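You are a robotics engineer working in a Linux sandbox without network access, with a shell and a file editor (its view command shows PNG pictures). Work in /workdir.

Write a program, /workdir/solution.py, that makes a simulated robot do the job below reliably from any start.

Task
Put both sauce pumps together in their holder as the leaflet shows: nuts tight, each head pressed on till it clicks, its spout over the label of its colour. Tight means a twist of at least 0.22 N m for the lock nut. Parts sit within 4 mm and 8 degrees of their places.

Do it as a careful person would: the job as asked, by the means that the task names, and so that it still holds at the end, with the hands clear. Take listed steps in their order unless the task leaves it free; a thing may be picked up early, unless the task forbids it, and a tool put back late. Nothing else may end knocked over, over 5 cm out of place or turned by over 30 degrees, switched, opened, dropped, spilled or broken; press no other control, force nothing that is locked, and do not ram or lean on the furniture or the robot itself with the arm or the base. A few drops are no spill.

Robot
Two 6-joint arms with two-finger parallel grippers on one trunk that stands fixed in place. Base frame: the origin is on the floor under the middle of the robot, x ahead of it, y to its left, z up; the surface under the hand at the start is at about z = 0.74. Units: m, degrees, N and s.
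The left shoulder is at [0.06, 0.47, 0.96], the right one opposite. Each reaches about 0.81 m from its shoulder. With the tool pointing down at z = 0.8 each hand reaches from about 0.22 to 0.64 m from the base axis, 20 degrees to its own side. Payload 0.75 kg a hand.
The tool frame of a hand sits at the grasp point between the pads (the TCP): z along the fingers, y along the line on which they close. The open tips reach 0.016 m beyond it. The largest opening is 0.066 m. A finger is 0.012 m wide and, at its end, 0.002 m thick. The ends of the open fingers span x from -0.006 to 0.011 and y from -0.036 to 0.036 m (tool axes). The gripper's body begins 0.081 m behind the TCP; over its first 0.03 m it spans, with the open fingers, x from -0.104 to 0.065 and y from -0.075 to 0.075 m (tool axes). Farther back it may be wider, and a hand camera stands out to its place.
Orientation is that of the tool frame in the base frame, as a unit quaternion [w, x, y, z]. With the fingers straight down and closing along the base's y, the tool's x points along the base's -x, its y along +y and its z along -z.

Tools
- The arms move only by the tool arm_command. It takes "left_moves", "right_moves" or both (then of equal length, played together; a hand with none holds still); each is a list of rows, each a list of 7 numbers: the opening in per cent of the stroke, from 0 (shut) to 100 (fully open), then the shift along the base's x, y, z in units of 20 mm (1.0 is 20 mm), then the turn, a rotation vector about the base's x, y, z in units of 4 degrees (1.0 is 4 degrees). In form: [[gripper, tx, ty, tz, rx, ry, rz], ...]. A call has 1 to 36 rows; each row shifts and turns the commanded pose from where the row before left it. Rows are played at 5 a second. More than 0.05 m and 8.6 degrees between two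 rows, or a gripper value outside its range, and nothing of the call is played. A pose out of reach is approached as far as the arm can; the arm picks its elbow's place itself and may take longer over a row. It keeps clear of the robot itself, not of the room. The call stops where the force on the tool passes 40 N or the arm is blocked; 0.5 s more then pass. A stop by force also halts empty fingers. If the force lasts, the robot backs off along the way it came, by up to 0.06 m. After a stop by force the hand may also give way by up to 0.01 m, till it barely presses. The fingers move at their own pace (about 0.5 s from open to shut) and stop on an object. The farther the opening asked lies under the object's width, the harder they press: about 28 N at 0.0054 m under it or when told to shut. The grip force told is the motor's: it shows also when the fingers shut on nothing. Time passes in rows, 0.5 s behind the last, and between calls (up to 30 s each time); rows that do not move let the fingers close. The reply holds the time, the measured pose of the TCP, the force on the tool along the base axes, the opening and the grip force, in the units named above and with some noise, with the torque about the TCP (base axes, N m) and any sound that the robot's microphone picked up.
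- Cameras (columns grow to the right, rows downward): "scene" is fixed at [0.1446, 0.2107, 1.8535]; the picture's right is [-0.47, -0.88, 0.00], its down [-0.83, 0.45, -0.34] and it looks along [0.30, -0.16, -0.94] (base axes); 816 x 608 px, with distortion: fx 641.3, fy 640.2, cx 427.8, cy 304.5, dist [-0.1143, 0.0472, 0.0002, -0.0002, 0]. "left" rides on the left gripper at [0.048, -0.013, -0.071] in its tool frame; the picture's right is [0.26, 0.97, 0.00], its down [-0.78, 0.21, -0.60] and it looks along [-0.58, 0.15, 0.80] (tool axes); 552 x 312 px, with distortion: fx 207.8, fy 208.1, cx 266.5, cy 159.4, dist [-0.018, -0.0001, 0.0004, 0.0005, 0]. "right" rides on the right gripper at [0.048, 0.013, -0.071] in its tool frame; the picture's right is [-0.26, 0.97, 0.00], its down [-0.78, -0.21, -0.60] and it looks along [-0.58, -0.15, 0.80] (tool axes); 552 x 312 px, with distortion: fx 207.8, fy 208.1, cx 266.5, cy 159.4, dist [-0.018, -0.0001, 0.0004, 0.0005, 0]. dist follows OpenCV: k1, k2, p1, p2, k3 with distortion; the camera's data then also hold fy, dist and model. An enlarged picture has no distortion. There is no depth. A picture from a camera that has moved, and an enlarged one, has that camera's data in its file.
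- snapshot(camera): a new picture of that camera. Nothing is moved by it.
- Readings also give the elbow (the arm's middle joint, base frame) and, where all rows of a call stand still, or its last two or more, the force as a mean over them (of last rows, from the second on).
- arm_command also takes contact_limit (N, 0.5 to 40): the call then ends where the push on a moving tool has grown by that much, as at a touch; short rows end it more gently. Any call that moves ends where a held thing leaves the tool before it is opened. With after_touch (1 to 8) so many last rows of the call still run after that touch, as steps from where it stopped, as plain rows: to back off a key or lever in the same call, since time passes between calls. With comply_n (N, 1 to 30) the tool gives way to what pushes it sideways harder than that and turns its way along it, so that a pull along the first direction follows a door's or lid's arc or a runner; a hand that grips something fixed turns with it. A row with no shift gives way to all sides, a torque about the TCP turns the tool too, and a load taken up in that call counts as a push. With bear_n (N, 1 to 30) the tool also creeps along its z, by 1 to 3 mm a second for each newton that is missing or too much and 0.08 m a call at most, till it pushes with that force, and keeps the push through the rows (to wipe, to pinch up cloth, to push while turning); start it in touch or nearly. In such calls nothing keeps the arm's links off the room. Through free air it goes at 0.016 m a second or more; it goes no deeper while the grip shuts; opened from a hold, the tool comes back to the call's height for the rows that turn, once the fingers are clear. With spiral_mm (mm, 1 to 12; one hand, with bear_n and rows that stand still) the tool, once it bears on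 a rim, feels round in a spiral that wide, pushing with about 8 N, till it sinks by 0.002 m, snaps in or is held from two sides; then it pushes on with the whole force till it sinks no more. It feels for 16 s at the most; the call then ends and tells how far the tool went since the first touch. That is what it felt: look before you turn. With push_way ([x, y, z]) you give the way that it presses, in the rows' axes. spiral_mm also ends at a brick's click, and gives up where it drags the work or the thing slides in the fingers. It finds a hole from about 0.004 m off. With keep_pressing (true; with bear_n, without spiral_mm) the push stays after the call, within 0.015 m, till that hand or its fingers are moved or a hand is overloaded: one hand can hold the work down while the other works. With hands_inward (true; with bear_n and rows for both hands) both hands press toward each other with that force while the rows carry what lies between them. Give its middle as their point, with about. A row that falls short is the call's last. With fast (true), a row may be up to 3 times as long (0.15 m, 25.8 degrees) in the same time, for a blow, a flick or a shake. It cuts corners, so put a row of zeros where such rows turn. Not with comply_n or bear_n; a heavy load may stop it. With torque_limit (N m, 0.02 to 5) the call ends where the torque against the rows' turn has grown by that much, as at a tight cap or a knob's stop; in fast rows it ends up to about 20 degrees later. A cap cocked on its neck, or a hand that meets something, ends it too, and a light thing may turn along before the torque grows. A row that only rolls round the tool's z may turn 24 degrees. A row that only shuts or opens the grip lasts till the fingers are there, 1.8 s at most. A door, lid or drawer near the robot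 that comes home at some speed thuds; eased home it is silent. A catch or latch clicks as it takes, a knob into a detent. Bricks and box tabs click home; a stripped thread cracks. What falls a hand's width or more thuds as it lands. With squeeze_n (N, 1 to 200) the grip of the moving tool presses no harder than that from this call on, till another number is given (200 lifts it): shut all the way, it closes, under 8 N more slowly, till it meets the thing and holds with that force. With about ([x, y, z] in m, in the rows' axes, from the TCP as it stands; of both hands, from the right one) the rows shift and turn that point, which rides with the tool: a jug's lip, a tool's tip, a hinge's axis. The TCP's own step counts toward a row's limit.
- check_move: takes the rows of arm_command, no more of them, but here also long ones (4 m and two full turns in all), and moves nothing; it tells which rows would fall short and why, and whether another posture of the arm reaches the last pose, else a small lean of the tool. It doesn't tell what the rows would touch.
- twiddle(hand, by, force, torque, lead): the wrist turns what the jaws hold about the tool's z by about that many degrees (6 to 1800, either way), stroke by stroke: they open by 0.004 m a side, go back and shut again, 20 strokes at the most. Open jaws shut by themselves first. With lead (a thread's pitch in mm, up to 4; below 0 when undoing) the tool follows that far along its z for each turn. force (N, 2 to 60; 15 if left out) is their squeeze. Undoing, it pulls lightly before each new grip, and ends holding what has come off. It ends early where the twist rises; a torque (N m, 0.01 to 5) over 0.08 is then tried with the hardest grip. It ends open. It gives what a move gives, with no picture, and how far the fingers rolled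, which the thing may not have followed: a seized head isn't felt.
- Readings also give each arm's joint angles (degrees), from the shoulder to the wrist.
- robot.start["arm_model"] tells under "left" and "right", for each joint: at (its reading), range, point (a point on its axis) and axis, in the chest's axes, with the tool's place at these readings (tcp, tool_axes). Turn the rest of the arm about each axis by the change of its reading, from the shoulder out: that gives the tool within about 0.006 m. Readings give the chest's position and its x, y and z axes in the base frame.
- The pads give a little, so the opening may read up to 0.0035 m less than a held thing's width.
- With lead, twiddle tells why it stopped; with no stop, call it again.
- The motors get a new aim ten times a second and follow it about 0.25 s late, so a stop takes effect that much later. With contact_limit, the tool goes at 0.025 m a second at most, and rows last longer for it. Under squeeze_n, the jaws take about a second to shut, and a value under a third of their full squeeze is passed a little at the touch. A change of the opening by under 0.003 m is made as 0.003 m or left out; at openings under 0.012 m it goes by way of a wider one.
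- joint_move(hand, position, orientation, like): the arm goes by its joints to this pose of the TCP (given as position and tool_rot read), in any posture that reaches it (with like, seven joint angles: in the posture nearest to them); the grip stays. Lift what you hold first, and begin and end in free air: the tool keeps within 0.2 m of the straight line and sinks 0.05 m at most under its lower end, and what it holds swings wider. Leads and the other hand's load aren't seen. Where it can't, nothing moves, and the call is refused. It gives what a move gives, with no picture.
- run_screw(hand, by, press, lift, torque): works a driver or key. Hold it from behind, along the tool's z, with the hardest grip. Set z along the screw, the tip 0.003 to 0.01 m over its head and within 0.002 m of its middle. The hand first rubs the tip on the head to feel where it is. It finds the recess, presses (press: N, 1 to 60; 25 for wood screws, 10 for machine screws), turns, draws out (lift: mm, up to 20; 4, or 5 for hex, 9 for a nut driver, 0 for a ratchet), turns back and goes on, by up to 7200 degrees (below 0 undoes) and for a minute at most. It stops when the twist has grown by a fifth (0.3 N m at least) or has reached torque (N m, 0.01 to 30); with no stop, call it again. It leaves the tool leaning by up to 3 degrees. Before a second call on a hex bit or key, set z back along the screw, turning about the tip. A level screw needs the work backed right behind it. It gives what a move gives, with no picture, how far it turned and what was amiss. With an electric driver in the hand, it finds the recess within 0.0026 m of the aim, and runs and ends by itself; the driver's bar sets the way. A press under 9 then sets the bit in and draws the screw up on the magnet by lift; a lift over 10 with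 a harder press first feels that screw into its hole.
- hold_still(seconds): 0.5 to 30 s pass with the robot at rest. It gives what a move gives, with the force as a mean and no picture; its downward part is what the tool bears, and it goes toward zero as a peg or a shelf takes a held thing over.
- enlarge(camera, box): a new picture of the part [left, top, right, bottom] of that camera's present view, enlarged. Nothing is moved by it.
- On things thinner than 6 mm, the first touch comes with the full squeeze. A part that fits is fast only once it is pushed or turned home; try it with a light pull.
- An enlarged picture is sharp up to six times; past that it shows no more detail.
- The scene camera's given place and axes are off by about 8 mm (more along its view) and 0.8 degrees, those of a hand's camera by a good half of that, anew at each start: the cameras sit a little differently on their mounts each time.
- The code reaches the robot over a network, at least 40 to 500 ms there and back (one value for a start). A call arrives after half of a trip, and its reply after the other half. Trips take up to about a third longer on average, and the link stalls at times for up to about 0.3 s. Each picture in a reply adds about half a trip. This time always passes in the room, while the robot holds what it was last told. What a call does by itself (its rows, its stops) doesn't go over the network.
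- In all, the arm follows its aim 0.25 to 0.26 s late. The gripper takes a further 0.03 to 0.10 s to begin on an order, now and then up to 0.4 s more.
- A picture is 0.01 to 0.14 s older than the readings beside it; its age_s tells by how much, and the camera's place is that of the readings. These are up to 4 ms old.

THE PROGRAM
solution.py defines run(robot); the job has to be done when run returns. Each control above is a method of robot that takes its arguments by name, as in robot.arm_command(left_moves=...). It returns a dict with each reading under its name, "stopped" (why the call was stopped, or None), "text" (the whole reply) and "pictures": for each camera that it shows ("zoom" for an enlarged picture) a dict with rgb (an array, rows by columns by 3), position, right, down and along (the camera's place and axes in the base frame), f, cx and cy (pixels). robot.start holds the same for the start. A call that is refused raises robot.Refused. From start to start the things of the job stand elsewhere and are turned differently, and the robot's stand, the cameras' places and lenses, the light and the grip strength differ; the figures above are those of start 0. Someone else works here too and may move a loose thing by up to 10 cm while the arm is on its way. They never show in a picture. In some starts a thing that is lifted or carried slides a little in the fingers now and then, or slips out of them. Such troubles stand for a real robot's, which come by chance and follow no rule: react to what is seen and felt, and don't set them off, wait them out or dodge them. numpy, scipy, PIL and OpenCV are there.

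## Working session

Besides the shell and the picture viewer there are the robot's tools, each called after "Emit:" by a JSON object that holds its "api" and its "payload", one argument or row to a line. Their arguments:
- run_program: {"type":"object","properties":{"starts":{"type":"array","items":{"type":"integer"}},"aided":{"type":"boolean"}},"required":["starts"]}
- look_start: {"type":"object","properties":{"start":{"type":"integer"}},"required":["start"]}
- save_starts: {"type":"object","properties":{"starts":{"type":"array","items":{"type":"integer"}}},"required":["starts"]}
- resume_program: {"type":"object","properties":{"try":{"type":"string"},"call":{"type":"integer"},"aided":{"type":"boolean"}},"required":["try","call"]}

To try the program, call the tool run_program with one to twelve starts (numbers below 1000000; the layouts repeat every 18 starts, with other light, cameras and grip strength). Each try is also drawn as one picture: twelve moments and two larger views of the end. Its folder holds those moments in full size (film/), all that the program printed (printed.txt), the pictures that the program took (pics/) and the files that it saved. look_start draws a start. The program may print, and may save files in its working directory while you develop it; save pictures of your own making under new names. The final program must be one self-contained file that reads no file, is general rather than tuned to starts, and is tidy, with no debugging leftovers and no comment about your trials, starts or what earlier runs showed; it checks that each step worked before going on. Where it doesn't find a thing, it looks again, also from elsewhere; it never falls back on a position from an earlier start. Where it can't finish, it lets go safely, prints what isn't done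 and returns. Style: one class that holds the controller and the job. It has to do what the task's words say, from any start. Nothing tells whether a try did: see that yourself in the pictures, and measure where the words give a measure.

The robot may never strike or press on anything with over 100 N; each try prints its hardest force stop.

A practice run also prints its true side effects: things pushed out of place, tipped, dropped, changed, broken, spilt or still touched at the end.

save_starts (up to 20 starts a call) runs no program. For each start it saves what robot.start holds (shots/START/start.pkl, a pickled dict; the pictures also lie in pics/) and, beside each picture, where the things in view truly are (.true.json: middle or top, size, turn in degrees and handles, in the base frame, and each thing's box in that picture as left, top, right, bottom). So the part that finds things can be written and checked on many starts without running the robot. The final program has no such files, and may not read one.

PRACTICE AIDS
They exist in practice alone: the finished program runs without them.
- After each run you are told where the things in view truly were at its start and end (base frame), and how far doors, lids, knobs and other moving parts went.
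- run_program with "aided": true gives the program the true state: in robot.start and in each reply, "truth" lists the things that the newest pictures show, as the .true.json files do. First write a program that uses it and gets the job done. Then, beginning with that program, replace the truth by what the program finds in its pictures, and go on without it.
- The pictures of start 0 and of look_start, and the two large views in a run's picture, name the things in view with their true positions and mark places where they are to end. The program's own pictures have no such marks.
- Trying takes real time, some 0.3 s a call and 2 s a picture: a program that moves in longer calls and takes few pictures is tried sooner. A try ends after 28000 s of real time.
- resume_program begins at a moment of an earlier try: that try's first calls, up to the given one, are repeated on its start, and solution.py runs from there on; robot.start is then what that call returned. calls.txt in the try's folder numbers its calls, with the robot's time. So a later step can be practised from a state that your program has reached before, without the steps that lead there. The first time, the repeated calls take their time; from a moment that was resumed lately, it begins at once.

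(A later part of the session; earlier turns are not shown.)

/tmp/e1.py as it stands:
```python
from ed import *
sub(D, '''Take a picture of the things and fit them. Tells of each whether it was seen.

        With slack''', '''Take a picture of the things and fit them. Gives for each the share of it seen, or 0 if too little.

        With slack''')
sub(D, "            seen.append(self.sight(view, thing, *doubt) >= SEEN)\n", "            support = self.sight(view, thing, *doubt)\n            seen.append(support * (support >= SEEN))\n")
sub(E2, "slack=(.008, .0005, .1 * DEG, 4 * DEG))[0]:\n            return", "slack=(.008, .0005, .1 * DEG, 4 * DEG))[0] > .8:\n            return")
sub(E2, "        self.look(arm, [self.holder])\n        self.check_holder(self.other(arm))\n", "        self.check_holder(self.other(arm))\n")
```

View /workdir/runs/032_start215/film.png

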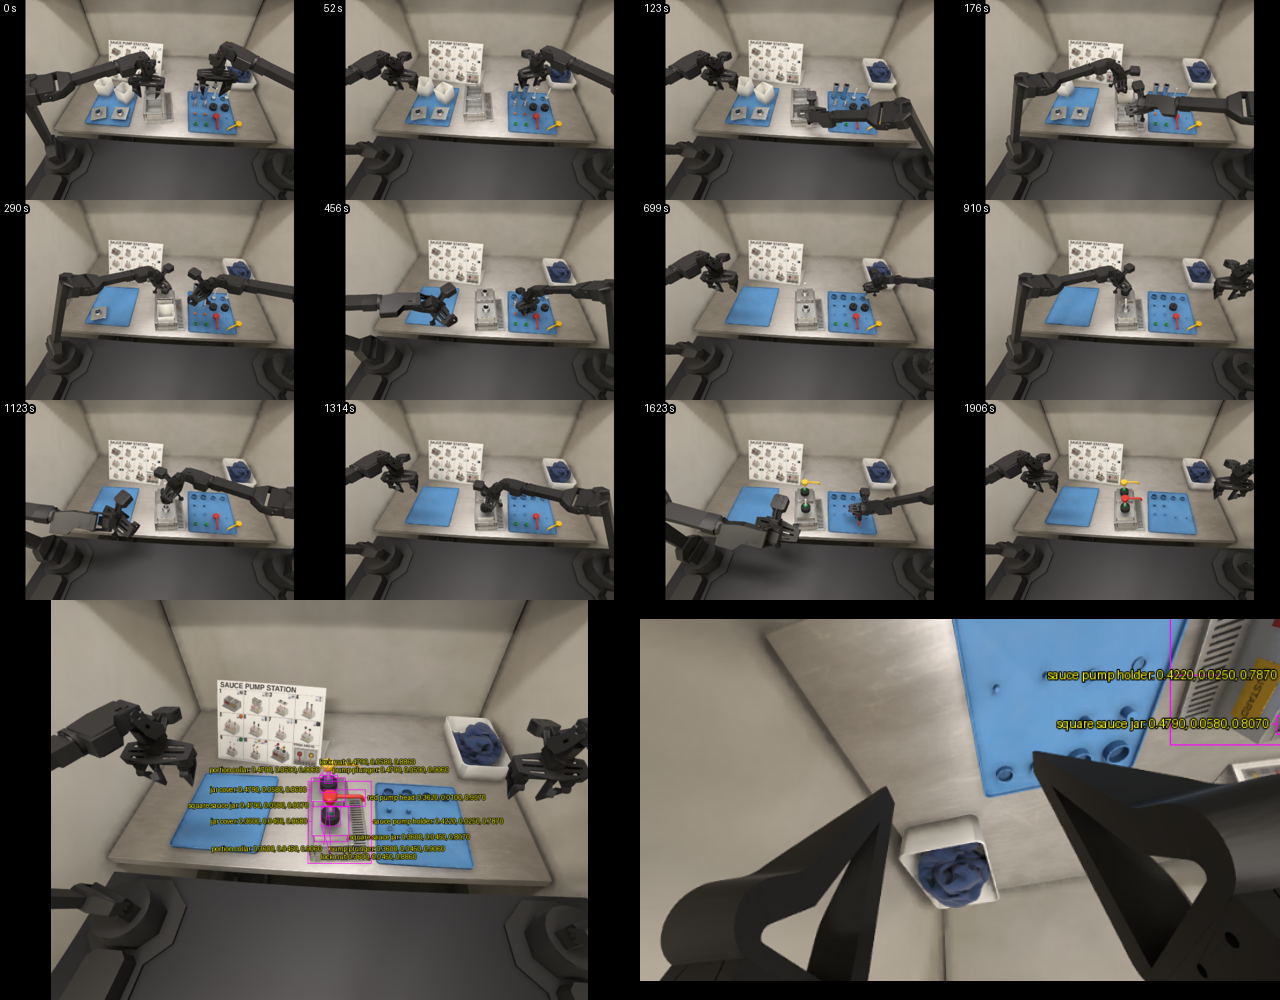

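```bash
cd /workdir && ls && wc src/*.py && cat mk.sh ap.sh && cat ed.py
```

```text
ap.sh
core.py
dims.py
ed.py
fa.py
fb.pkl
fb.py
fc.py
fd.py
fe.pkl
fe.py
ff.py
fg.py
fh.py
fi.py
job.py
kin.py
lib0.py
m.sh
meas.py
mk.sh
mock.py
mont.py
old
pics
runs
s0.pkl
s21.pkl
shapes.py
shots
solution.py
src
start0
t1.py
t10.py
t11.py
t12.py
t13.py
t14.py
t15.py
t2.py
t3.py
t4.py
t5.py
t6.py
t7.py
t8.py
t9.py
v
vis.py
   182    805   5390 src/a_geom.py
   239   1703  11425 src/b_shapes.py
   231   1586  11475 src/c_vision.py
   480   3244  25492 src/d_ctl.py
    86    617   5333 src/dev.py
   619   3918  34276 src/e2_job.py
   119    744   6686 src/e_job.py
     4      3     47 src/f_run.py
    28    166   1516 src/fr.py
    14     43    496 src/pb.py
    12     78    560 src/probe.py
     5     26    331 src/sv.py
     7     13    152 src/x.py
  2026  12946 103179 total
#!/bin/bash
cd /workdir
if [ "$1" = final ]; then cat src/a_geom.py src/b_shapes.py src/c_vision.py src/d_ctl.py src/e_job.py src/e2_job.py src/f_run.py > solution.py
else cat src/a_geom.py src/b_shapes.py src/c_vision.py src/d_ctl.py src/e_job.py src/e2_job.py src/dev.py > core.py; cat core.py src/${1:-x}.py > solution.py; fi
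python3 -c "import ast;ast.parse(open('solution.py').read())"
#!/bin/bash
cd /workdir; python3 -c "
import sys; sys.path.insert(0,'/workdir'); exec(open('/tmp/e1.py').read())" && ./mk.sh $1
def sub(f,a,b,n=1):
    s=open(f).read(); assert s.count(a)>=1,(f,a); assert n!=1 or s.count(a)==1,(f,a,s.count(a)); open(f,'w').write(s.replace(a,b))
def cut(f,a,b,new):
    s=open(f).read(); i=s.index(a); j=s.index(b,i+1) if b else len(s); open(f,'w').write(s[:i]+new+s[j:])
A,B,C,D,E1,E2=['/workdir/src/'+x+'.py' for x in('a_geom','b_shapes','c_vision','d_ctl','e_job','e2_job')]
```

```bash
cd /workdir && cat src/a_geom.py src/b_shapes.py
```

```text
"""Put two sauce pumps together in their holder.

The hand cameras fit edge models of the parts. One Kalman filter holds the parts' poses together
with what is wrong in the arms' readings and in the cameras' mounts. The left hand sets in jars
and covers, the right hand everything else. Lengths are in metres and angles in radians.
"""
from functools import lru_cache
from itertools import groupby, product
from types import SimpleNamespace as Record

import cv2
import numpy as np
from scipy.linalg import block_diag
from scipy.spatial.transform import Rotation

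DEG = np.pi / 180
UP = np.array([0., 0., 1.])
JOINTS = [0, 1, 3, 4, 5, 6]
STIFFNESS, DROOP = np.array([43, 265, 255, 10.4, 37, 10.4]), .57
TABLE, TRAY = .74, .745
SEEN = .6


# ---------------------------------------------------------------- geometry

def turn(vector):
    return Rotation.from_rotvec(vector).as_matrix()


def pose(p=(0, 0, 0), R=None, yaw=0.):
    T = np.eye(4)
    T[:3, :3] = turn(UP * yaw) if R is None else R
    T[:3, 3] = p
    return T


def inv(T):
    return pose(-T[:3, :3].T @ T[:3, 3], T[:3, :3].T)


def apply(T, P):
    return np.asarray(P, float) @ T[:3, :3].T + T[:3, 3]


def norm(v):
    return np.linalg.norm(v, axis=-1)


def unit(v):
    return v / np.maximum(norm(v), 1e-12)[..., None]


def wrap(angle, period=2 * np.pi):
    return (angle + period / 2) % period - period / 2


def heading(angle):
    return np.stack([np.cos(angle), np.sin(angle), 0 * angle], -1)


def bearing(v):
    return np.arctan2(v[1], v[0])


def lean(T):
    """How far the frame's z is from upright."""
    return np.arccos(np.clip(T[2, 2], -1, 1))


def raised(T, height):
    return pose(UP * height) @ T


def small(step):
    """The motion made of the shift step[:3] and the turn step[3:]."""
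    return pose(step[:3], turn(step[3:]))


def about(pivot, step):
    """The same, turning about pivot."""
    return pose(pivot) @ small(step) @ pose(-pivot)


def gap(T, F):
    """The shift and turn that take the frame F to T."""
    return np.r_[T[:3, 3] - F[:3, 3], Rotation.from_matrix(T[:3, :3] @ F[:3, :3].T).as_rotvec()]


def between(A, B, s):
    return about(A[:3, 3], s * gap(B, A)) @ A


def lever(T, pivot):
    """Takes a small motion in the frame T to the same motion in base axes about pivot."""
    R = T[:3, :3]
    return np.block([[R, np.cross(R.T, pivot - T[:3, 3]).T], [np.zeros((3, 3)), R]])


def aimed(point, yaw, tilt, depth=0.):
    """The tool pose that points down, tilted toward yaw, with point that far beyond its TCP."""
    R = turn(UP * yaw) @ turn([0, np.pi - tilt, 0])
    return pose(np.asarray(point, float) - depth * R[:, 2], R)


def facing(G):
    """The yaw of such a tool pose."""
    return bearing(G[:3, 1]) - np.pi / 2


def eased(n):
    """n steps up to 1, short at both ends."""
    s = np.arange(1, n + 1) / n
    return s * s * (3 - 2 * s)


def widened(points, margin):
    return (points[:, None] + margin * np.r_[np.eye(3), -np.eye(3)]).reshape(-1, 3)


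def best(options):
    """Of pairs of a cost and a choice, the cheapest choice."""
    return min(options, key=lambda option: option[0])[1]


# ---------------------------------------------------------------- the arms

def chain(arm, q):
    """The tool pose at the joint angles q, with a point on each joint's axis and the axes."""
    M, points, axes = np.eye(4), [], []
    for point, axis, R in zip(arm.points, arm.axes, turn(arm.axes * (q - arm.rest)[:, None])):
        points.append(apply(M, point))
        axes.append(M[:3, :3] @ axis)
        M = M @ pose(point - R @ point, R)
    return M @ arm.tool, np.array(points), np.array(axes)


def jacobian(points, axes, pivot):
    return np.c_[np.cross(axes, pivot - points), axes].T


def solve(arm, T, q):
    """Joint angles near q that give the tool pose T."""
    for _ in range(20):
        F, points, axes = chain(arm, q)
        J, miss = jacobian(points, axes, F[:3, 3]), gap(T, F)
        if norm(miss) < 1e-6:
            break
        step = np.linalg.solve(J.T @ J + 1e-6 * np.eye(6), J.T @ miss)
        q = q + step / max(1, abs(step).max() / .3)
    return q


def loads(arm, q):
    """Roughly the torque of the arm's own weight on each joint."""
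    T, points, axes = chain(arm, q)
    weights = ((points[1:3].mean(0), 8, 2), (points[[2, 4]].mean(0), 7, 4), (apply(T, [0, 0, -.11]), 9, 6))
    return sum(-w * jacobian(points, axes, at)[2] * (np.arange(6) < carriers) for at, w, carriers in weights)


def command(arm, q):
    """The pose to ask for so that the arm, drooping under its weight, gets to the joint angles q."""
    return chain(arm, q - DROOP * loads(arm, q) / STIFFNESS)[0]


def friction(arm, q):
    """By how much the command has to lead each joint before it moves."""
    return (np.array([.19, .47, .37, .2, .3, .24]) + .051 * abs(loads(arm, q)) * (np.arange(6) == 1)) * DEG


def stretch(arm, T):
    """How far the wrist is from the shoulder at the tool pose T."""
    return norm(apply(T, [0, 0, -.2]) - arm.points[1])


def wrist_bend(arm, T):
    """The sines of how far the tool at T is bent down from the line of the forearm, and aside."""
    out = apply(T, [0, 0, -.2]) - arm.points[1]
    slope = np.arcsin(unit(out)[2]) - np.arccos(min(norm(out) / .606, 1))
    ahead = unit(out * [1, 1, 0])
    return np.array([ahead * np.sin(slope) - UP * np.cos(slope), np.cross(UP, ahead)]) @ T[:3, 2]


# ---------------------------------------------------------------- models of the parts
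# A model is a list of pieces. Wires give edges: a sharp edge has no radius, a round rod shows two
# outlines. Solids hide what is behind them, bulk is only in the way. Spots have a known colour.

def wire(points, tangents, radius=0.):
    points = np.array(points, float)
    return [('wire', np.c_[points, unit(np.broadcast_to(tangents, points.shape)), np.full(len(points), radius)])]


def line(a, b, radius=0., spacing=.006):
    a, b = np.array(a, float), np.array(b, float)
    n = max(2, int(norm(b - a) / spacing))
    return wire(a + np.outer((np.arange(n) + .5) / n, b - a), b - a, radius)


def frame(x, y0, y1, z, shift=0., spacing=.006, trim=0., radius=0.):
    corners = np.array([(shift - x, y0, z), (shift + x, y0, z), (shift + x, y1, z), (shift - x, y1, z)])
    sides = zip(corners, np.roll(corners, 1, 0))
    return sum((line(a + trim * unit(b - a), b - trim * unit(b - a), radius, spacing) for a, b in sides), [])


def square(half, z, shift=0., **options):
    return frame(half, -half, half, z, shift, **options)


def ring(radius, z, n=32):
    a = np.arange(n) * 2 * np.pi / n
    return wire(radius * heading(a) + UP * z, heading(a + np.pi / 2))


def block(x0, x1, y0, y1, z0, z1):
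    return [('solid', np.c_[np.r_[np.eye(3), -np.eye(3)], [x1, y1, z1, -x0, -y0, -z0]])]


def rod(radius, z0, z1, spacing=.005):
    sides = np.c_[heading(np.arange(20) * np.pi / 10), np.full(20, .985 * radius)]
    outline = line(UP * z0, UP * z1, radius, spacing) if spacing else []
    return outline + [('solid', np.r_[sides, [[0, 0, 1, z1], [0, 0, -1, -z0]]])]


def spots(colour, radius, z, n=8):
    return [(colour, radius * heading(np.arange(n) * 2 * np.pi / n) + UP * z)]


def bulk(pieces):
    return [('bulk', data) for _, data in pieces]


def model(pieces, period=0., big=False, sunk=0., rough=.00015, plain=1., wiry=False):
    """The part looks the same after a turn of period; one without a period is round.

    A stand on the tray may hide it up to the height sunk. Its edges are true to about rough,
    and the share plain of them can be made out. Of a wiry part only the outline counts."""
    def of(*kinds):
        return [data for kind, data in pieces if kind in kinds]
    wires = np.concatenate([np.zeros((0, 7)), *of('wire')])
    return Record(wires=wires, extent=norm(wires[:, :3]).max(initial=.016), solids=of('solid'), balls=of('ball'),
                  bulk=of('solid', 'bulk'), period=period, big=big, sunk=sunk, rough=rough, plain=plain, wiry=wiry,
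                  spots=[piece for piece in pieces if piece[0] not in ('wire', 'solid', 'ball', 'bulk')])


def holder_model():
    pieces = frame(.122, -.0615, .0615, .095) + frame(.122, -.1155, -.0615, .012)
    pieces += frame(.122, -.1155, .0615, 0, spacing=.012) + block(-.122, .122, -.1155, .0615, 0, .012)
    pieces += block(-.122, .122, .047, .0615, 0, .095) + block(-.122, .122, -.0615, -.047, 0, .095)
    pieces += block(-.013, .013, -.06, .06, 0, .095)
    for side in (-1, 1):
        pieces += square(.047, .095, .06 * side) + block(*sorted((.107 * side, .122 * side)), -.06, .06, 0, .095)
        for y in (-.0615, .0615):
            pieces += line((.122 * side, y, .012), (.122 * side, y, .095), 0, .008)
    return model(pieces, 2 * np.pi, big=True, rough=.0003)


def jar_model():
    pieces = square(.044, .1088, trim=.004, radius=.0013) + square(.0435, 0, trim=.005)
    pieces += block(-.047, .047, -.047, .047, .106, .1086)
    for corner in heading(np.arange(1, 8, 2) * np.pi / 4) * 2 ** .5:
        pieces += line(.0405 * corner + UP * .003, .0423 * corner + UP * .108, .003, .01)
    sides = np.c_[heading(np.arange(8) * np.pi / 4)[:, :2], [-.0164, -.0232] * 4, [.0435, .0603] * 4]
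    pieces += [('solid', np.r_[sides, [[0, 0, 1, .108], [0, 0, -1, 0]]])]
    return model(pieces + spots('pale', .04, .11) + spots('pale', .04, .03), np.pi / 2, big=True, rough=.0003)


def cover_model():
    pieces = square(.0485, .012) + square(.0485, .0086) + block(-.0485, .0485, -.0485, .0485, .0086, .012)
    pieces += ring(.021, .03) + ring(.0176, .0307) + rod(.021, .012, .0303, .004) + block(-.041, .041, -.041, .041, 0, .01)
    return model(pieces + spots('pale', .038, .012), np.pi / 2, big=True, rough=.0002)


def head_model(colour):
    pieces = ring(.0193, .014) + ring(.0193, .0235) + ring(.0155, .0278) + ring(.013, 0, 24)
    pieces += rod(.0193, .014, .0235, .003) + rod(.0155, .0235, .0278, 0) + rod(.013, 0, .014, .003)
    pieces += line((.023, 0, .0188), (.066, 0, .017), .0049, .003) + line((.0805, 0, .012), (.0835, 0, .004), .0049, .003)
    pieces += spots(colour, .012, .027) + [(colour, np.linspace((.025, 0, .018), (.075, 0, .016), 8))]
    return model(pieces + bulk(block(0, .088, -.005, .005, .002, .024)), 2 * np.pi)


@lru_cache
def spring_model(phase, held=False):
    """A spring as seen from near by, its wire beginning at the bearing phase.

    It stands over a peg or, when held, bends so that only its lowest turns are of use."""
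    def point(t):
        return .0111 * heading(phase + 2 * np.pi * t) + UP * np.clip(.0075 * t - .00375, .0006, .059)[:, None]
    t = (np.arange(48 if held else 108) + .5) / 12
    pieces = wire(point(t), point(t + .01) - point(t), .00095) + ([] if held else rod(.009, 0, .025, 0))
    return model(pieces + bulk(rod(.012, 0, .06, 0)) + MODELS['spring'].spots, rough=.0002, plain=.87)


def finger_lines(width, side):
    """Corners of a finger's tip and the ways its four edges run back from there, in the tool frame."""
    tip = np.array([[-2.45, 0, 18.3], [7.35, 0, 18.3], [7.35, 2.4, 18.3], [-2.45, 2.4, 18.3]]) / 1000
    back = np.array([[-.358, .097, -1], [.193, .097, -1], [.193, .437, -1], [-.358, .437, -1]])
    return (tip + [0, width / 2, 0]) * [1, side, 1], back * [1, side, 1]


def finger_hulls(width):
    """Corners of the convex pieces that make up the fingers."""
    hulls = []
    for side in (-1, 1):
        tip, back = finger_lines(width, side)
        knuckle = [(x, side * (width / 2 + y), z) for x, z in ((.0195, -.034), (.021, -.058)) for y in (.008, .036)]
        hulls += [np.r_[tip, tip + .075 * back], np.r_[knuckle, tip + .045 * back, tip + .075 * back]]
    return hulls


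def fingers_model(width):
    pieces = []
    for side in (-1, 1):
        tip, back = finger_lines(width, side)
        pieces += line(tip[0], tip[1], 0, .0012)
        for i in (0, 2):
            pieces += line(tip[i] + .002 * back[i], tip[i] + .04 * back[i], 0, .002)
    return model(pieces)


MODELS = {
    'holder': holder_model(),
    'jar': jar_model(),
    'cover': cover_model(),
    'barrel': model(ring(.0205, .126) + ring(.0205, .117) + ring(.0125, .1257) + rod(.016, .005, .117, .008) + rod(.013, 0, .005, 0)
                    + rod(.0205, .117, .126, .003) + spots('pale', .0175, .126) + spots('black', .004, .126), sunk=.016),
    'ball': model([('ball', (.008, .008))] + spots('orange', .003, .01) + bulk(rod(.008, 0, .016, 0))),
    'spring': model(ring(.012, .0595, 24) + ring(.012, .0005, 24) + rod(.012, .001, .059, .003)
                    + spots('pale', .009, .04) + spots('pale', .009, .02), rough=.0004, wiry=True),
    'plunger': model(ring(.0125, .017, 20) + ring(.005, .1, 10) + rod(.0125, 0, .017, .004) + rod(.005, .017, .1)
                     + spots('pale', .009, .017) + [('pale', np.linspace(UP * .02, UP * .1, 8))], sunk=.01),
    'nut': model(ring(.0257, .025) + ring(.026, 0) + rod(.026, 0, .025, .004) + spots('black', .018, .025)),
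    'collar': model(ring(.011, .0134, 24) + ring(.011, 0, 24) + ring(.0054, .0132, 12) + rod(.011, 0, .0134, .003)
                    + spots('green', .008, .014)),
    'red head': head_model('red'),
    'yellow head': head_model('yellow'),
}
LABELS = {x: np.array([(x + dx, -.062, z) for dx in np.linspace(-.03, .03, 7) for z in (.055, .065, .075)]) for x in (-.06, .06)}
DRIP_TRAY = model(frame(.122, -.1155, -.0615, .012) + line((-.122, -.1155, 0), (.122, -.1155, 0)))


@lru_cache
def hand_points(width):
    """Points on the outside of a hand, in its tool frame."""
    points = []
    for side in (-1, 1):
        tip, back = finger_lines(width, side)
        for s in (0, .008, .016, .025, .035, .05, .065, .08):
            corners = tip + s * back
            points += [corners, (corners + np.roll(corners, 1, 0)) / 2]
    body = np.meshgrid(np.linspace(-.104, .04, 8), np.linspace(-.075, .075, 9), [-.081, -.11, -.15])
    camera = np.meshgrid([.045, .066], [-.023, 0, .023], [-.068, -.09])
    return np.concatenate(points + [np.stack(grid, -1).reshape(-1, 3) for grid in (body, camera)])


def shape_points(shape):
    return outline(shape, np.array([1., 0, 0]))[0]


def clearance(P, bodies):
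    """Roughly how near the points come to the bodies, up to 0.05."""
    least = .05
    for shape, T in bodies:
        near = apply(inv(T), P[norm(P - T[:3, 3]) < shape.extent + .05])
        for planes in shape.bulk if len(near) else ():
            least = (near @ planes[:, :3].T - planes[:, 3]).max(1).min(initial=least)
    return least


def outline(shape, eye):
    """Points and tangents of the model's edges as seen from eye, all in its own frame."""
    P, D, r = shape.wires[:, :3], shape.wires[:, 3:6], shape.wires[:, 6:]
    for radius, z in shape.balls:
        view = unit(eye - UP * z)
        flat = unit(np.cross(view, [.3, .5, .1]))
        a = np.arange(16)[:, None] * np.pi / 16
        P, D = np.tile(UP * z, (16, 1)), flat * np.cos(a) + np.cross(view, flat) * np.sin(a)
        r = np.full((16, 1), radius)
    toward = eye - P - ((eye - P) * D).sum(1, keepdims=True) * D
    k = np.minimum(r / np.maximum(norm(toward), 1e-6)[:, None], 1)
    middle, aside = P + r * k * unit(toward), r * np.sqrt(1 - k * k) * np.cross(D, unit(toward))
    thick = r[:, 0] > 0
    return np.r_[middle + aside, (middle - aside)[thick]], np.r_[D, D[thick]]


def hidden(shape, P, eye):
    """Which points lie behind the model's solids, all in its own frame."""
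    covered = np.zeros(len(P), bool)
    for planes in shape.solids:
        a, b = (X @ planes[:, :3].T - planes[:, 3] + .0004 for X in (P, eye))
        s = a / np.where(a == b, 1, a - b)
        enter, leave = np.where((a > 0) & (b <= 0), s, 0).max(1), np.where((a <= 0) & (b > 0), s, 1).min(1)
        covered |= (enter < leave) & ~((a > 0) & (b > 0)).any(1)
    return covered


def unhidden(P, eye, bodies):
    keep = np.ones(len(P), bool)
    for shape, T in bodies:
        back = inv(T)
        keep[keep] = ~hidden(shape, apply(back, P[keep]), apply(back, eye))
    return keep


def in_the_way(shape, T, P, eye):
    """Whether the model at T hides any of the points."""
    ray = P.mean(0) - eye
    aside = T[:3, 3] - eye - ray * np.clip((T[:3, 3] - eye) @ ray / (ray @ ray), 0, 1)
    return norm(aside) < shape.extent + norm(P - P.mean(0)).max() and not unhidden(P, eye, [(shape, T)]).all()


def edges(shape, T, eye, others=(), floor=-1.):
    """The edges of the model at T that show from eye, above the height floor in its own frame."""
    own_eye = apply(inv(T), eye)
    P, D = outline(shape, own_eye)
    keep = P[:, 2] >= floor
    if shape.wiry:
        keep &= (P[:, 2] < P[:, 2].max()) | (((own_eye - P) * P)[:, :2].sum(1) < 0)
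    P, D = apply(T, P[keep]), D[keep] @ T[:3, :3].T
    keep = unhidden(P, eye, [(shape, T), *others])
    return P[keep], D[keep]
```

```bash
cd /workdir && cat src/c_vision.py
```

```text
# ---------------------------------------------------------------- pictures
# A view holds an undistorted picture, its lens, its camera's pose T and the pixels behind fingers.

def camera_pose(picture):
    axes = np.array([picture[key] for key in ('right', 'down', 'along')]).T
    return pose(picture['position'], Rotation.from_matrix(axes).as_matrix())


def new_view(picture):
    rgb = np.ascontiguousarray(picture['rgb'], np.uint8)
    return Record(rgb=rgb, image=rgb.astype(np.float32), size=np.array(rgb.shape[1::-1]), f=picture['f'],
                  centre=np.array([picture['cx'], picture['cy']]) - .5, T=camera_pose(picture),
                  blind=bordered(np.zeros(rgb.shape[:2], np.uint8)), maps={})


def bordered(blind):
    return np.pad(blind[2:-2, 2:-2], 2, constant_values=1)


def project(view, P):
    c = (P - view.T[:3, 3]) @ view.T[:3, :3]
    return view.centre + view.f * c[..., :2] / np.maximum(c[..., 2:], 1e-4)


def pixels(view, uv):
    """Rows and columns of the pixels uv. What lies outside the picture falls on its blind border."""
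    return tuple(np.clip(uv[..., i] + .5, 0, view.size[i] - 1).astype(int) for i in (1, 0))


def shows(view, uv):
    return view.blind[pixels(view, uv)] == 0


def across(view, P, D):
    """Directions in the picture at right angles to the edges."""
    d = unit(project(view, P + 1e-4 * D) - project(view, P))
    return np.stack([d[..., 1], -d[..., 0]], -1)


def blank_out(view, corners, margin):
    """Mark the outline of a convex body as blind."""
    depth = apply(inv(view.T), corners)[:, 2]
    if depth.min() > .003:
        hull = cv2.convexHull(np.clip(project(view, corners), -2e4, 2e4).astype(np.int32))
        cv2.fillConvexPoly(view.blind, hull, 1)
        cv2.polylines(view.blind, [hull], True, 1, 3 + int(2 * margin * view.f / depth.max()))


def colour_map(view, name):
    """How well each pixel has the named colour, from 0 to 255."""
    if name not in view.maps:
        hue, rich, bright = cv2.split(cv2.cvtColor(view.image / 255, cv2.COLOR_RGB2HSV))
        dark = bright < .42 * np.percentile(bright[view.blind == 0], 70)
        bands = {'red': (-20, 11, .55), 'orange': (9, 32, .62), 'yellow': (33, 62, .6), 'green': (85, 170, .35),
                 'blue': (-170, -125, .3)}
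        masks = {key: ((hue - low) % 360 < high - low) & (rich > least) & (bright > .12)
                 for key, (low, high, least) in bands.items()}
        masks['pale'] = ~np.any(list(masks.values()), 0) & ~dark
        masks['black'] = dark
        view.maps.update({key: cv2.GaussianBlur(255 * mask.astype(np.uint8), (0, 0), 1) for key, mask in masks.items()})
    return view.maps[name]


def softened(view):
    """The view blurred till the wires of a distant spring run together."""
    return Record(**{**vars(view), 'image': cv2.GaussianBlur(view.image, (0, 0), 1.3), 'maps': {}})


def edge_maps(view, blur):
    """For each of 12 directions, how near each pixel is to an edge across that direction."""
    if blur not in view.maps:
        smooth = cv2.GaussianBlur(view.image, (0, 0), 1.)
        gx, gy = cv2.Sobel(smooth, -1, 1, 0) / 8, cv2.Sobel(smooth, -1, 0, 1) / 8
        xx, xy, yy = (gx * gx).sum(2), (gx * gy).sum(2), (gy * gy).sum(2)
        angle, size = .5 * np.arctan2(2 * xy, xx - yy), np.sqrt(xx + yy)
        x, y = np.meshgrid(*[np.arange(n, dtype=np.float32) for n in view.size])
        c, s = np.cos(angle), np.sin(angle)
        crest = (size >= cv2.remap(size, x + c, y + s, 1)) & (size >= cv2.remap(size, x - c, y - s, 1))
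        crest &= view.blind == 0
        floor = 2.5 * np.percentile(size, 35) + .5
        maps = np.zeros((12, *size.shape), np.uint8)
        for k in range(12):
            along = crest & (np.abs(np.cos(angle - k * np.pi / 12)) > .965)
            for level in (1, 2.5):
                far = cv2.distanceTransform((~(along & (size > level * floor))).astype(np.uint8), cv2.DIST_L2, 3)
                maps[k] += (127 * np.exp(-.5 * np.minimum(far / blur, 9) ** 2)).astype(np.uint8)
        view.maps[blur] = maps
    return view.maps[blur]


def agreement(view, uv, n, blur):
    """How well edges lie under the pixels uv, across the directions n, and which of these pixels show."""
    k = np.round(np.arctan2(n[..., 1], n[..., 0]) * 12 / np.pi).astype(int) % 12
    at = pixels(view, uv)
    seen = view.blind[at] == 0
    return edge_maps(view, blur)[(k, *at)] * seen / 254, seen


def crossings(view, uv, n, reach):
    """Offsets and weights of the edges met along the directions n through the pixels uv."""
    s = np.arange(-reach - 3, reach + 3.1, .5)
    t = np.stack([-n[:, 1], n[:, 0]], 1)
    profile = 0
    for side in (-1.5, -.5, .5, 1.5):
        at = ((uv + side * t)[:, None] + s[:, None] * n[:, None]).astype(np.float32)
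        profile = profile + cv2.remap(view.image, at, None, cv2.INTER_LINEAR, borderMode=cv2.BORDER_REPLICATE) / 4
    x = np.arange(-5, 6)
    kernel = x * np.exp(-.5 * (x / 1.6) ** 2)
    slope = norm(cv2.filter2D(profile, -1, (2 * kernel / (kernel @ x))[None]))
    a, b, c = slope[:, 4:-6], slope[:, 5:-5], slope[:, 6:-4]
    offset = s[5:-5] + .25 * np.clip((a - c) / np.minimum(a - 2 * b + c, -1e-6), -1, 1)
    floor = min(2.5 * np.percentile(slope, 25) + .5, 5.)
    weight = np.where((b >= a) & (b > c) & (b > floor), np.sqrt(b / (b + 8 * floor)), 0)
    return offset, weight * shows(view, uv[:, None] + s[5:-5, None] * n[:, None])


def flow(view, P, pivot):
    """How the pixels of the points P move with a shift and a turn about pivot."""
    c = apply(inv(view.T), P)
    g = np.concatenate([np.tile(np.eye(2), (len(P), 1, 1)), -c[:, :2, None] / c[:, 2:, None]], 2)
    g = view.f / c[:, 2:, None] * g @ view.T[:3, :3].T
    return np.concatenate([g, np.cross((P - pivot)[:, None], g)], 2)


def settle(view, trace, pivot, spread, step, widths):
    """Draw the edges given by trace(motion) onto those of the picture, beginning at step.

    spread is the covariance of the shift and turn about pivot before this picture."""
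    prior = np.linalg.inv(spread)
    for width in widths:
        P, D = trace(about(pivot, step))
        keep = shows(view, project(view, P))
        if keep.sum() < 8:
            return None
        P, D = P[keep], D[keep]
        n = across(view, P, D)
        J = np.einsum('ni,nij->nj', n, flow(view, P, pivot + step[:3]))
        offset, weight = crossings(view, project(view, P), n, np.ceil(2.5 * width + 1))
        change, trust = np.zeros(6), min(1., 40 / len(J)) / width ** 2
        for _ in range(6):
            miss = offset - (J @ change)[:, None]
            w = weight * np.exp(-.5 * (miss / width) ** 2)
            w /= w.sum(1, keepdims=True) + .12
            H = trust * J.T * w.sum(1) @ J + prior
            change = change + np.linalg.solve(H, trust * J.T @ (w * miss).sum(1) - prior @ (step + change))
        step = step + change
    near = (weight * np.exp(-.5 * (miss / (1.2 * width)) ** 2)).max(1)
    return Record(step=step, spread=np.linalg.inv(H), count=len(J), support=np.minimum(near / .45, 1).mean(),
                  surprise=np.sqrt(step @ prior @ step))


def fit(view, trace, pivot, spread):
    """Try many placings within spread, settle the likeliest few and give the best of them."""
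    P, D = trace(np.eye(4))
    keep = shows(view, project(view, P))
    if keep.sum() < 8:
        return None
    thin = slice(None, None, 1 + keep.sum() // 150)
    P, D = P[keep][thin], D[keep][thin]
    uv, n, J = project(view, P), across(view, P, D), flow(view, P, pivot)
    root, chance = np.linalg.cholesky(spread), np.random.default_rng(0)
    blur = 2. if np.sqrt(((J @ root) ** 2).sum(2).mean()) < 8 else 4.
    draws = np.r_[np.zeros((1, 6)), 1.3 * chance.standard_normal((2500, 6))]
    for scatter in (.35, .12, 0):
        value, seen = agreement(view, uv + np.einsum('nij,kj->kni', J @ root, draws), n, blur)
        merit = (value + .25 * ~seen).mean(1) - .004 * (draws ** 2).sum(1)
        draws = draws[np.argsort(-merit)[:40]]
        if scatter:
            draws = np.r_[draws, np.repeat(draws, 20, 0) + scatter * chance.standard_normal((800, 6))]
    starts = []
    for step in draws @ root.T:
        if len(starts) < 3 and all(norm(J @ (step - other)).mean() > blur for other in starts):
            starts.append(step)
    results = [settle(view, trace, pivot, spread, step, (blur, 1.5, 1., .7)) for step in starts]
    return max(filter(None, results), key=lambda r: r.support - .004 * r.surprise ** 2, default=None)


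def scan(views, shape, area, z, others=()):
    """Places and turns in area (x0, x1, y0, y1) where the upright model suits the views, best first."""
    views = [softened(view) for view in views] if shape.wiry else views
    spacing, blur = (.005, 4.) if shape.big else (.002, 2.)
    yaws = np.arange(0, shape.period, 7.5 * DEG) if shape.period else np.zeros(1)
    side = 26 * spacing
    tile = np.arange(spacing - side, side, 2 * spacing) / 2
    tile = np.stack(np.meshgrid(tile, tile, [0.]), -1).reshape(-1, 3)
    found = np.zeros((0, 5))
    for x in np.arange(area[0], area[1], side) + side / 2:
        for y in np.arange(area[2], area[3], side) + side / 2:
            middle = np.array([x, y, z])
            near = [view for view in views if shows(view, project(view, middle + tile[::45] + UP * .02)).mean() > .3]
            near = sorted(near, key=lambda view: norm(view.T[:3, 3] - middle))[:5]
            shifts = tile[tinted(near, shape.spots[:1], pose(middle), tile) > .45]
            if near and len(shifts):
                merits = np.array([matched(near, shape, T, shifts, others, blur) * tinted(near, shape.spots, T, shifts) ** .5
                                   for T in (pose(middle, yaw=yaw) for yaw in yaws)])
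                found = np.r_[found, np.c_[merits.max(0), middle + shifts, yaws[merits.argmax(0)]]]
    best = []
    while len(found) and len(best) < 10:
        merit, *place, yaw = found[found[:, 0].argmax()]
        best.append((merit, pose(place, yaw=yaw)))
        found = found[norm(found[:, 1:4] - place) > 8 * spacing]
    return best


def tinted(views, spots, T, shifts=np.zeros((1, 3))):
    """For each shift of the model, the share of its spots that have their colour in the views."""
    good, count = np.zeros(len(shifts)) + 1e-9, 0
    for view in views:
        for colour, points in spots:
            uv = project(view, apply(T, points) + shifts[:, None])
            seen = shows(view, uv)
            good, count = good + (colour_map(view, colour)[pixels(view, uv)] * seen).sum(1) / 255, count + seen.sum(1)
    return good / (count + 1) if spots else good + 1


def matched(views, shape, T, shifts=np.zeros((1, 3)), others=(), blur=2., unseen=0.):
    """For each shift of the model, the share of its edges that the views bear out."""
    good, count = np.zeros(len(shifts)), 0
    for view in views:
        P, D = edges(shape, T, view.T[:3, 3], others, shape.sunk - 1e-6)
        thin = slice(None, None, 1 + len(P) // 80)
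        P, D = P[thin], D[thin]
        if len(P):
            value, seen = agreement(view, project(view, P + shifts[:, None]), across(view, P, D), blur)
            good, count = good + value.sum(1) / len(P), count + seen.mean(1)
    return (good + .3 * unseen) / (count + .3)


def on_tray(views, shape, T):
    """Whether the model at T plainly stands on a tray: the trays are blue."""
    return tinted(views, spots('blue', .058 if shape.big else .037, 0, 16), T)[0] > .45
```

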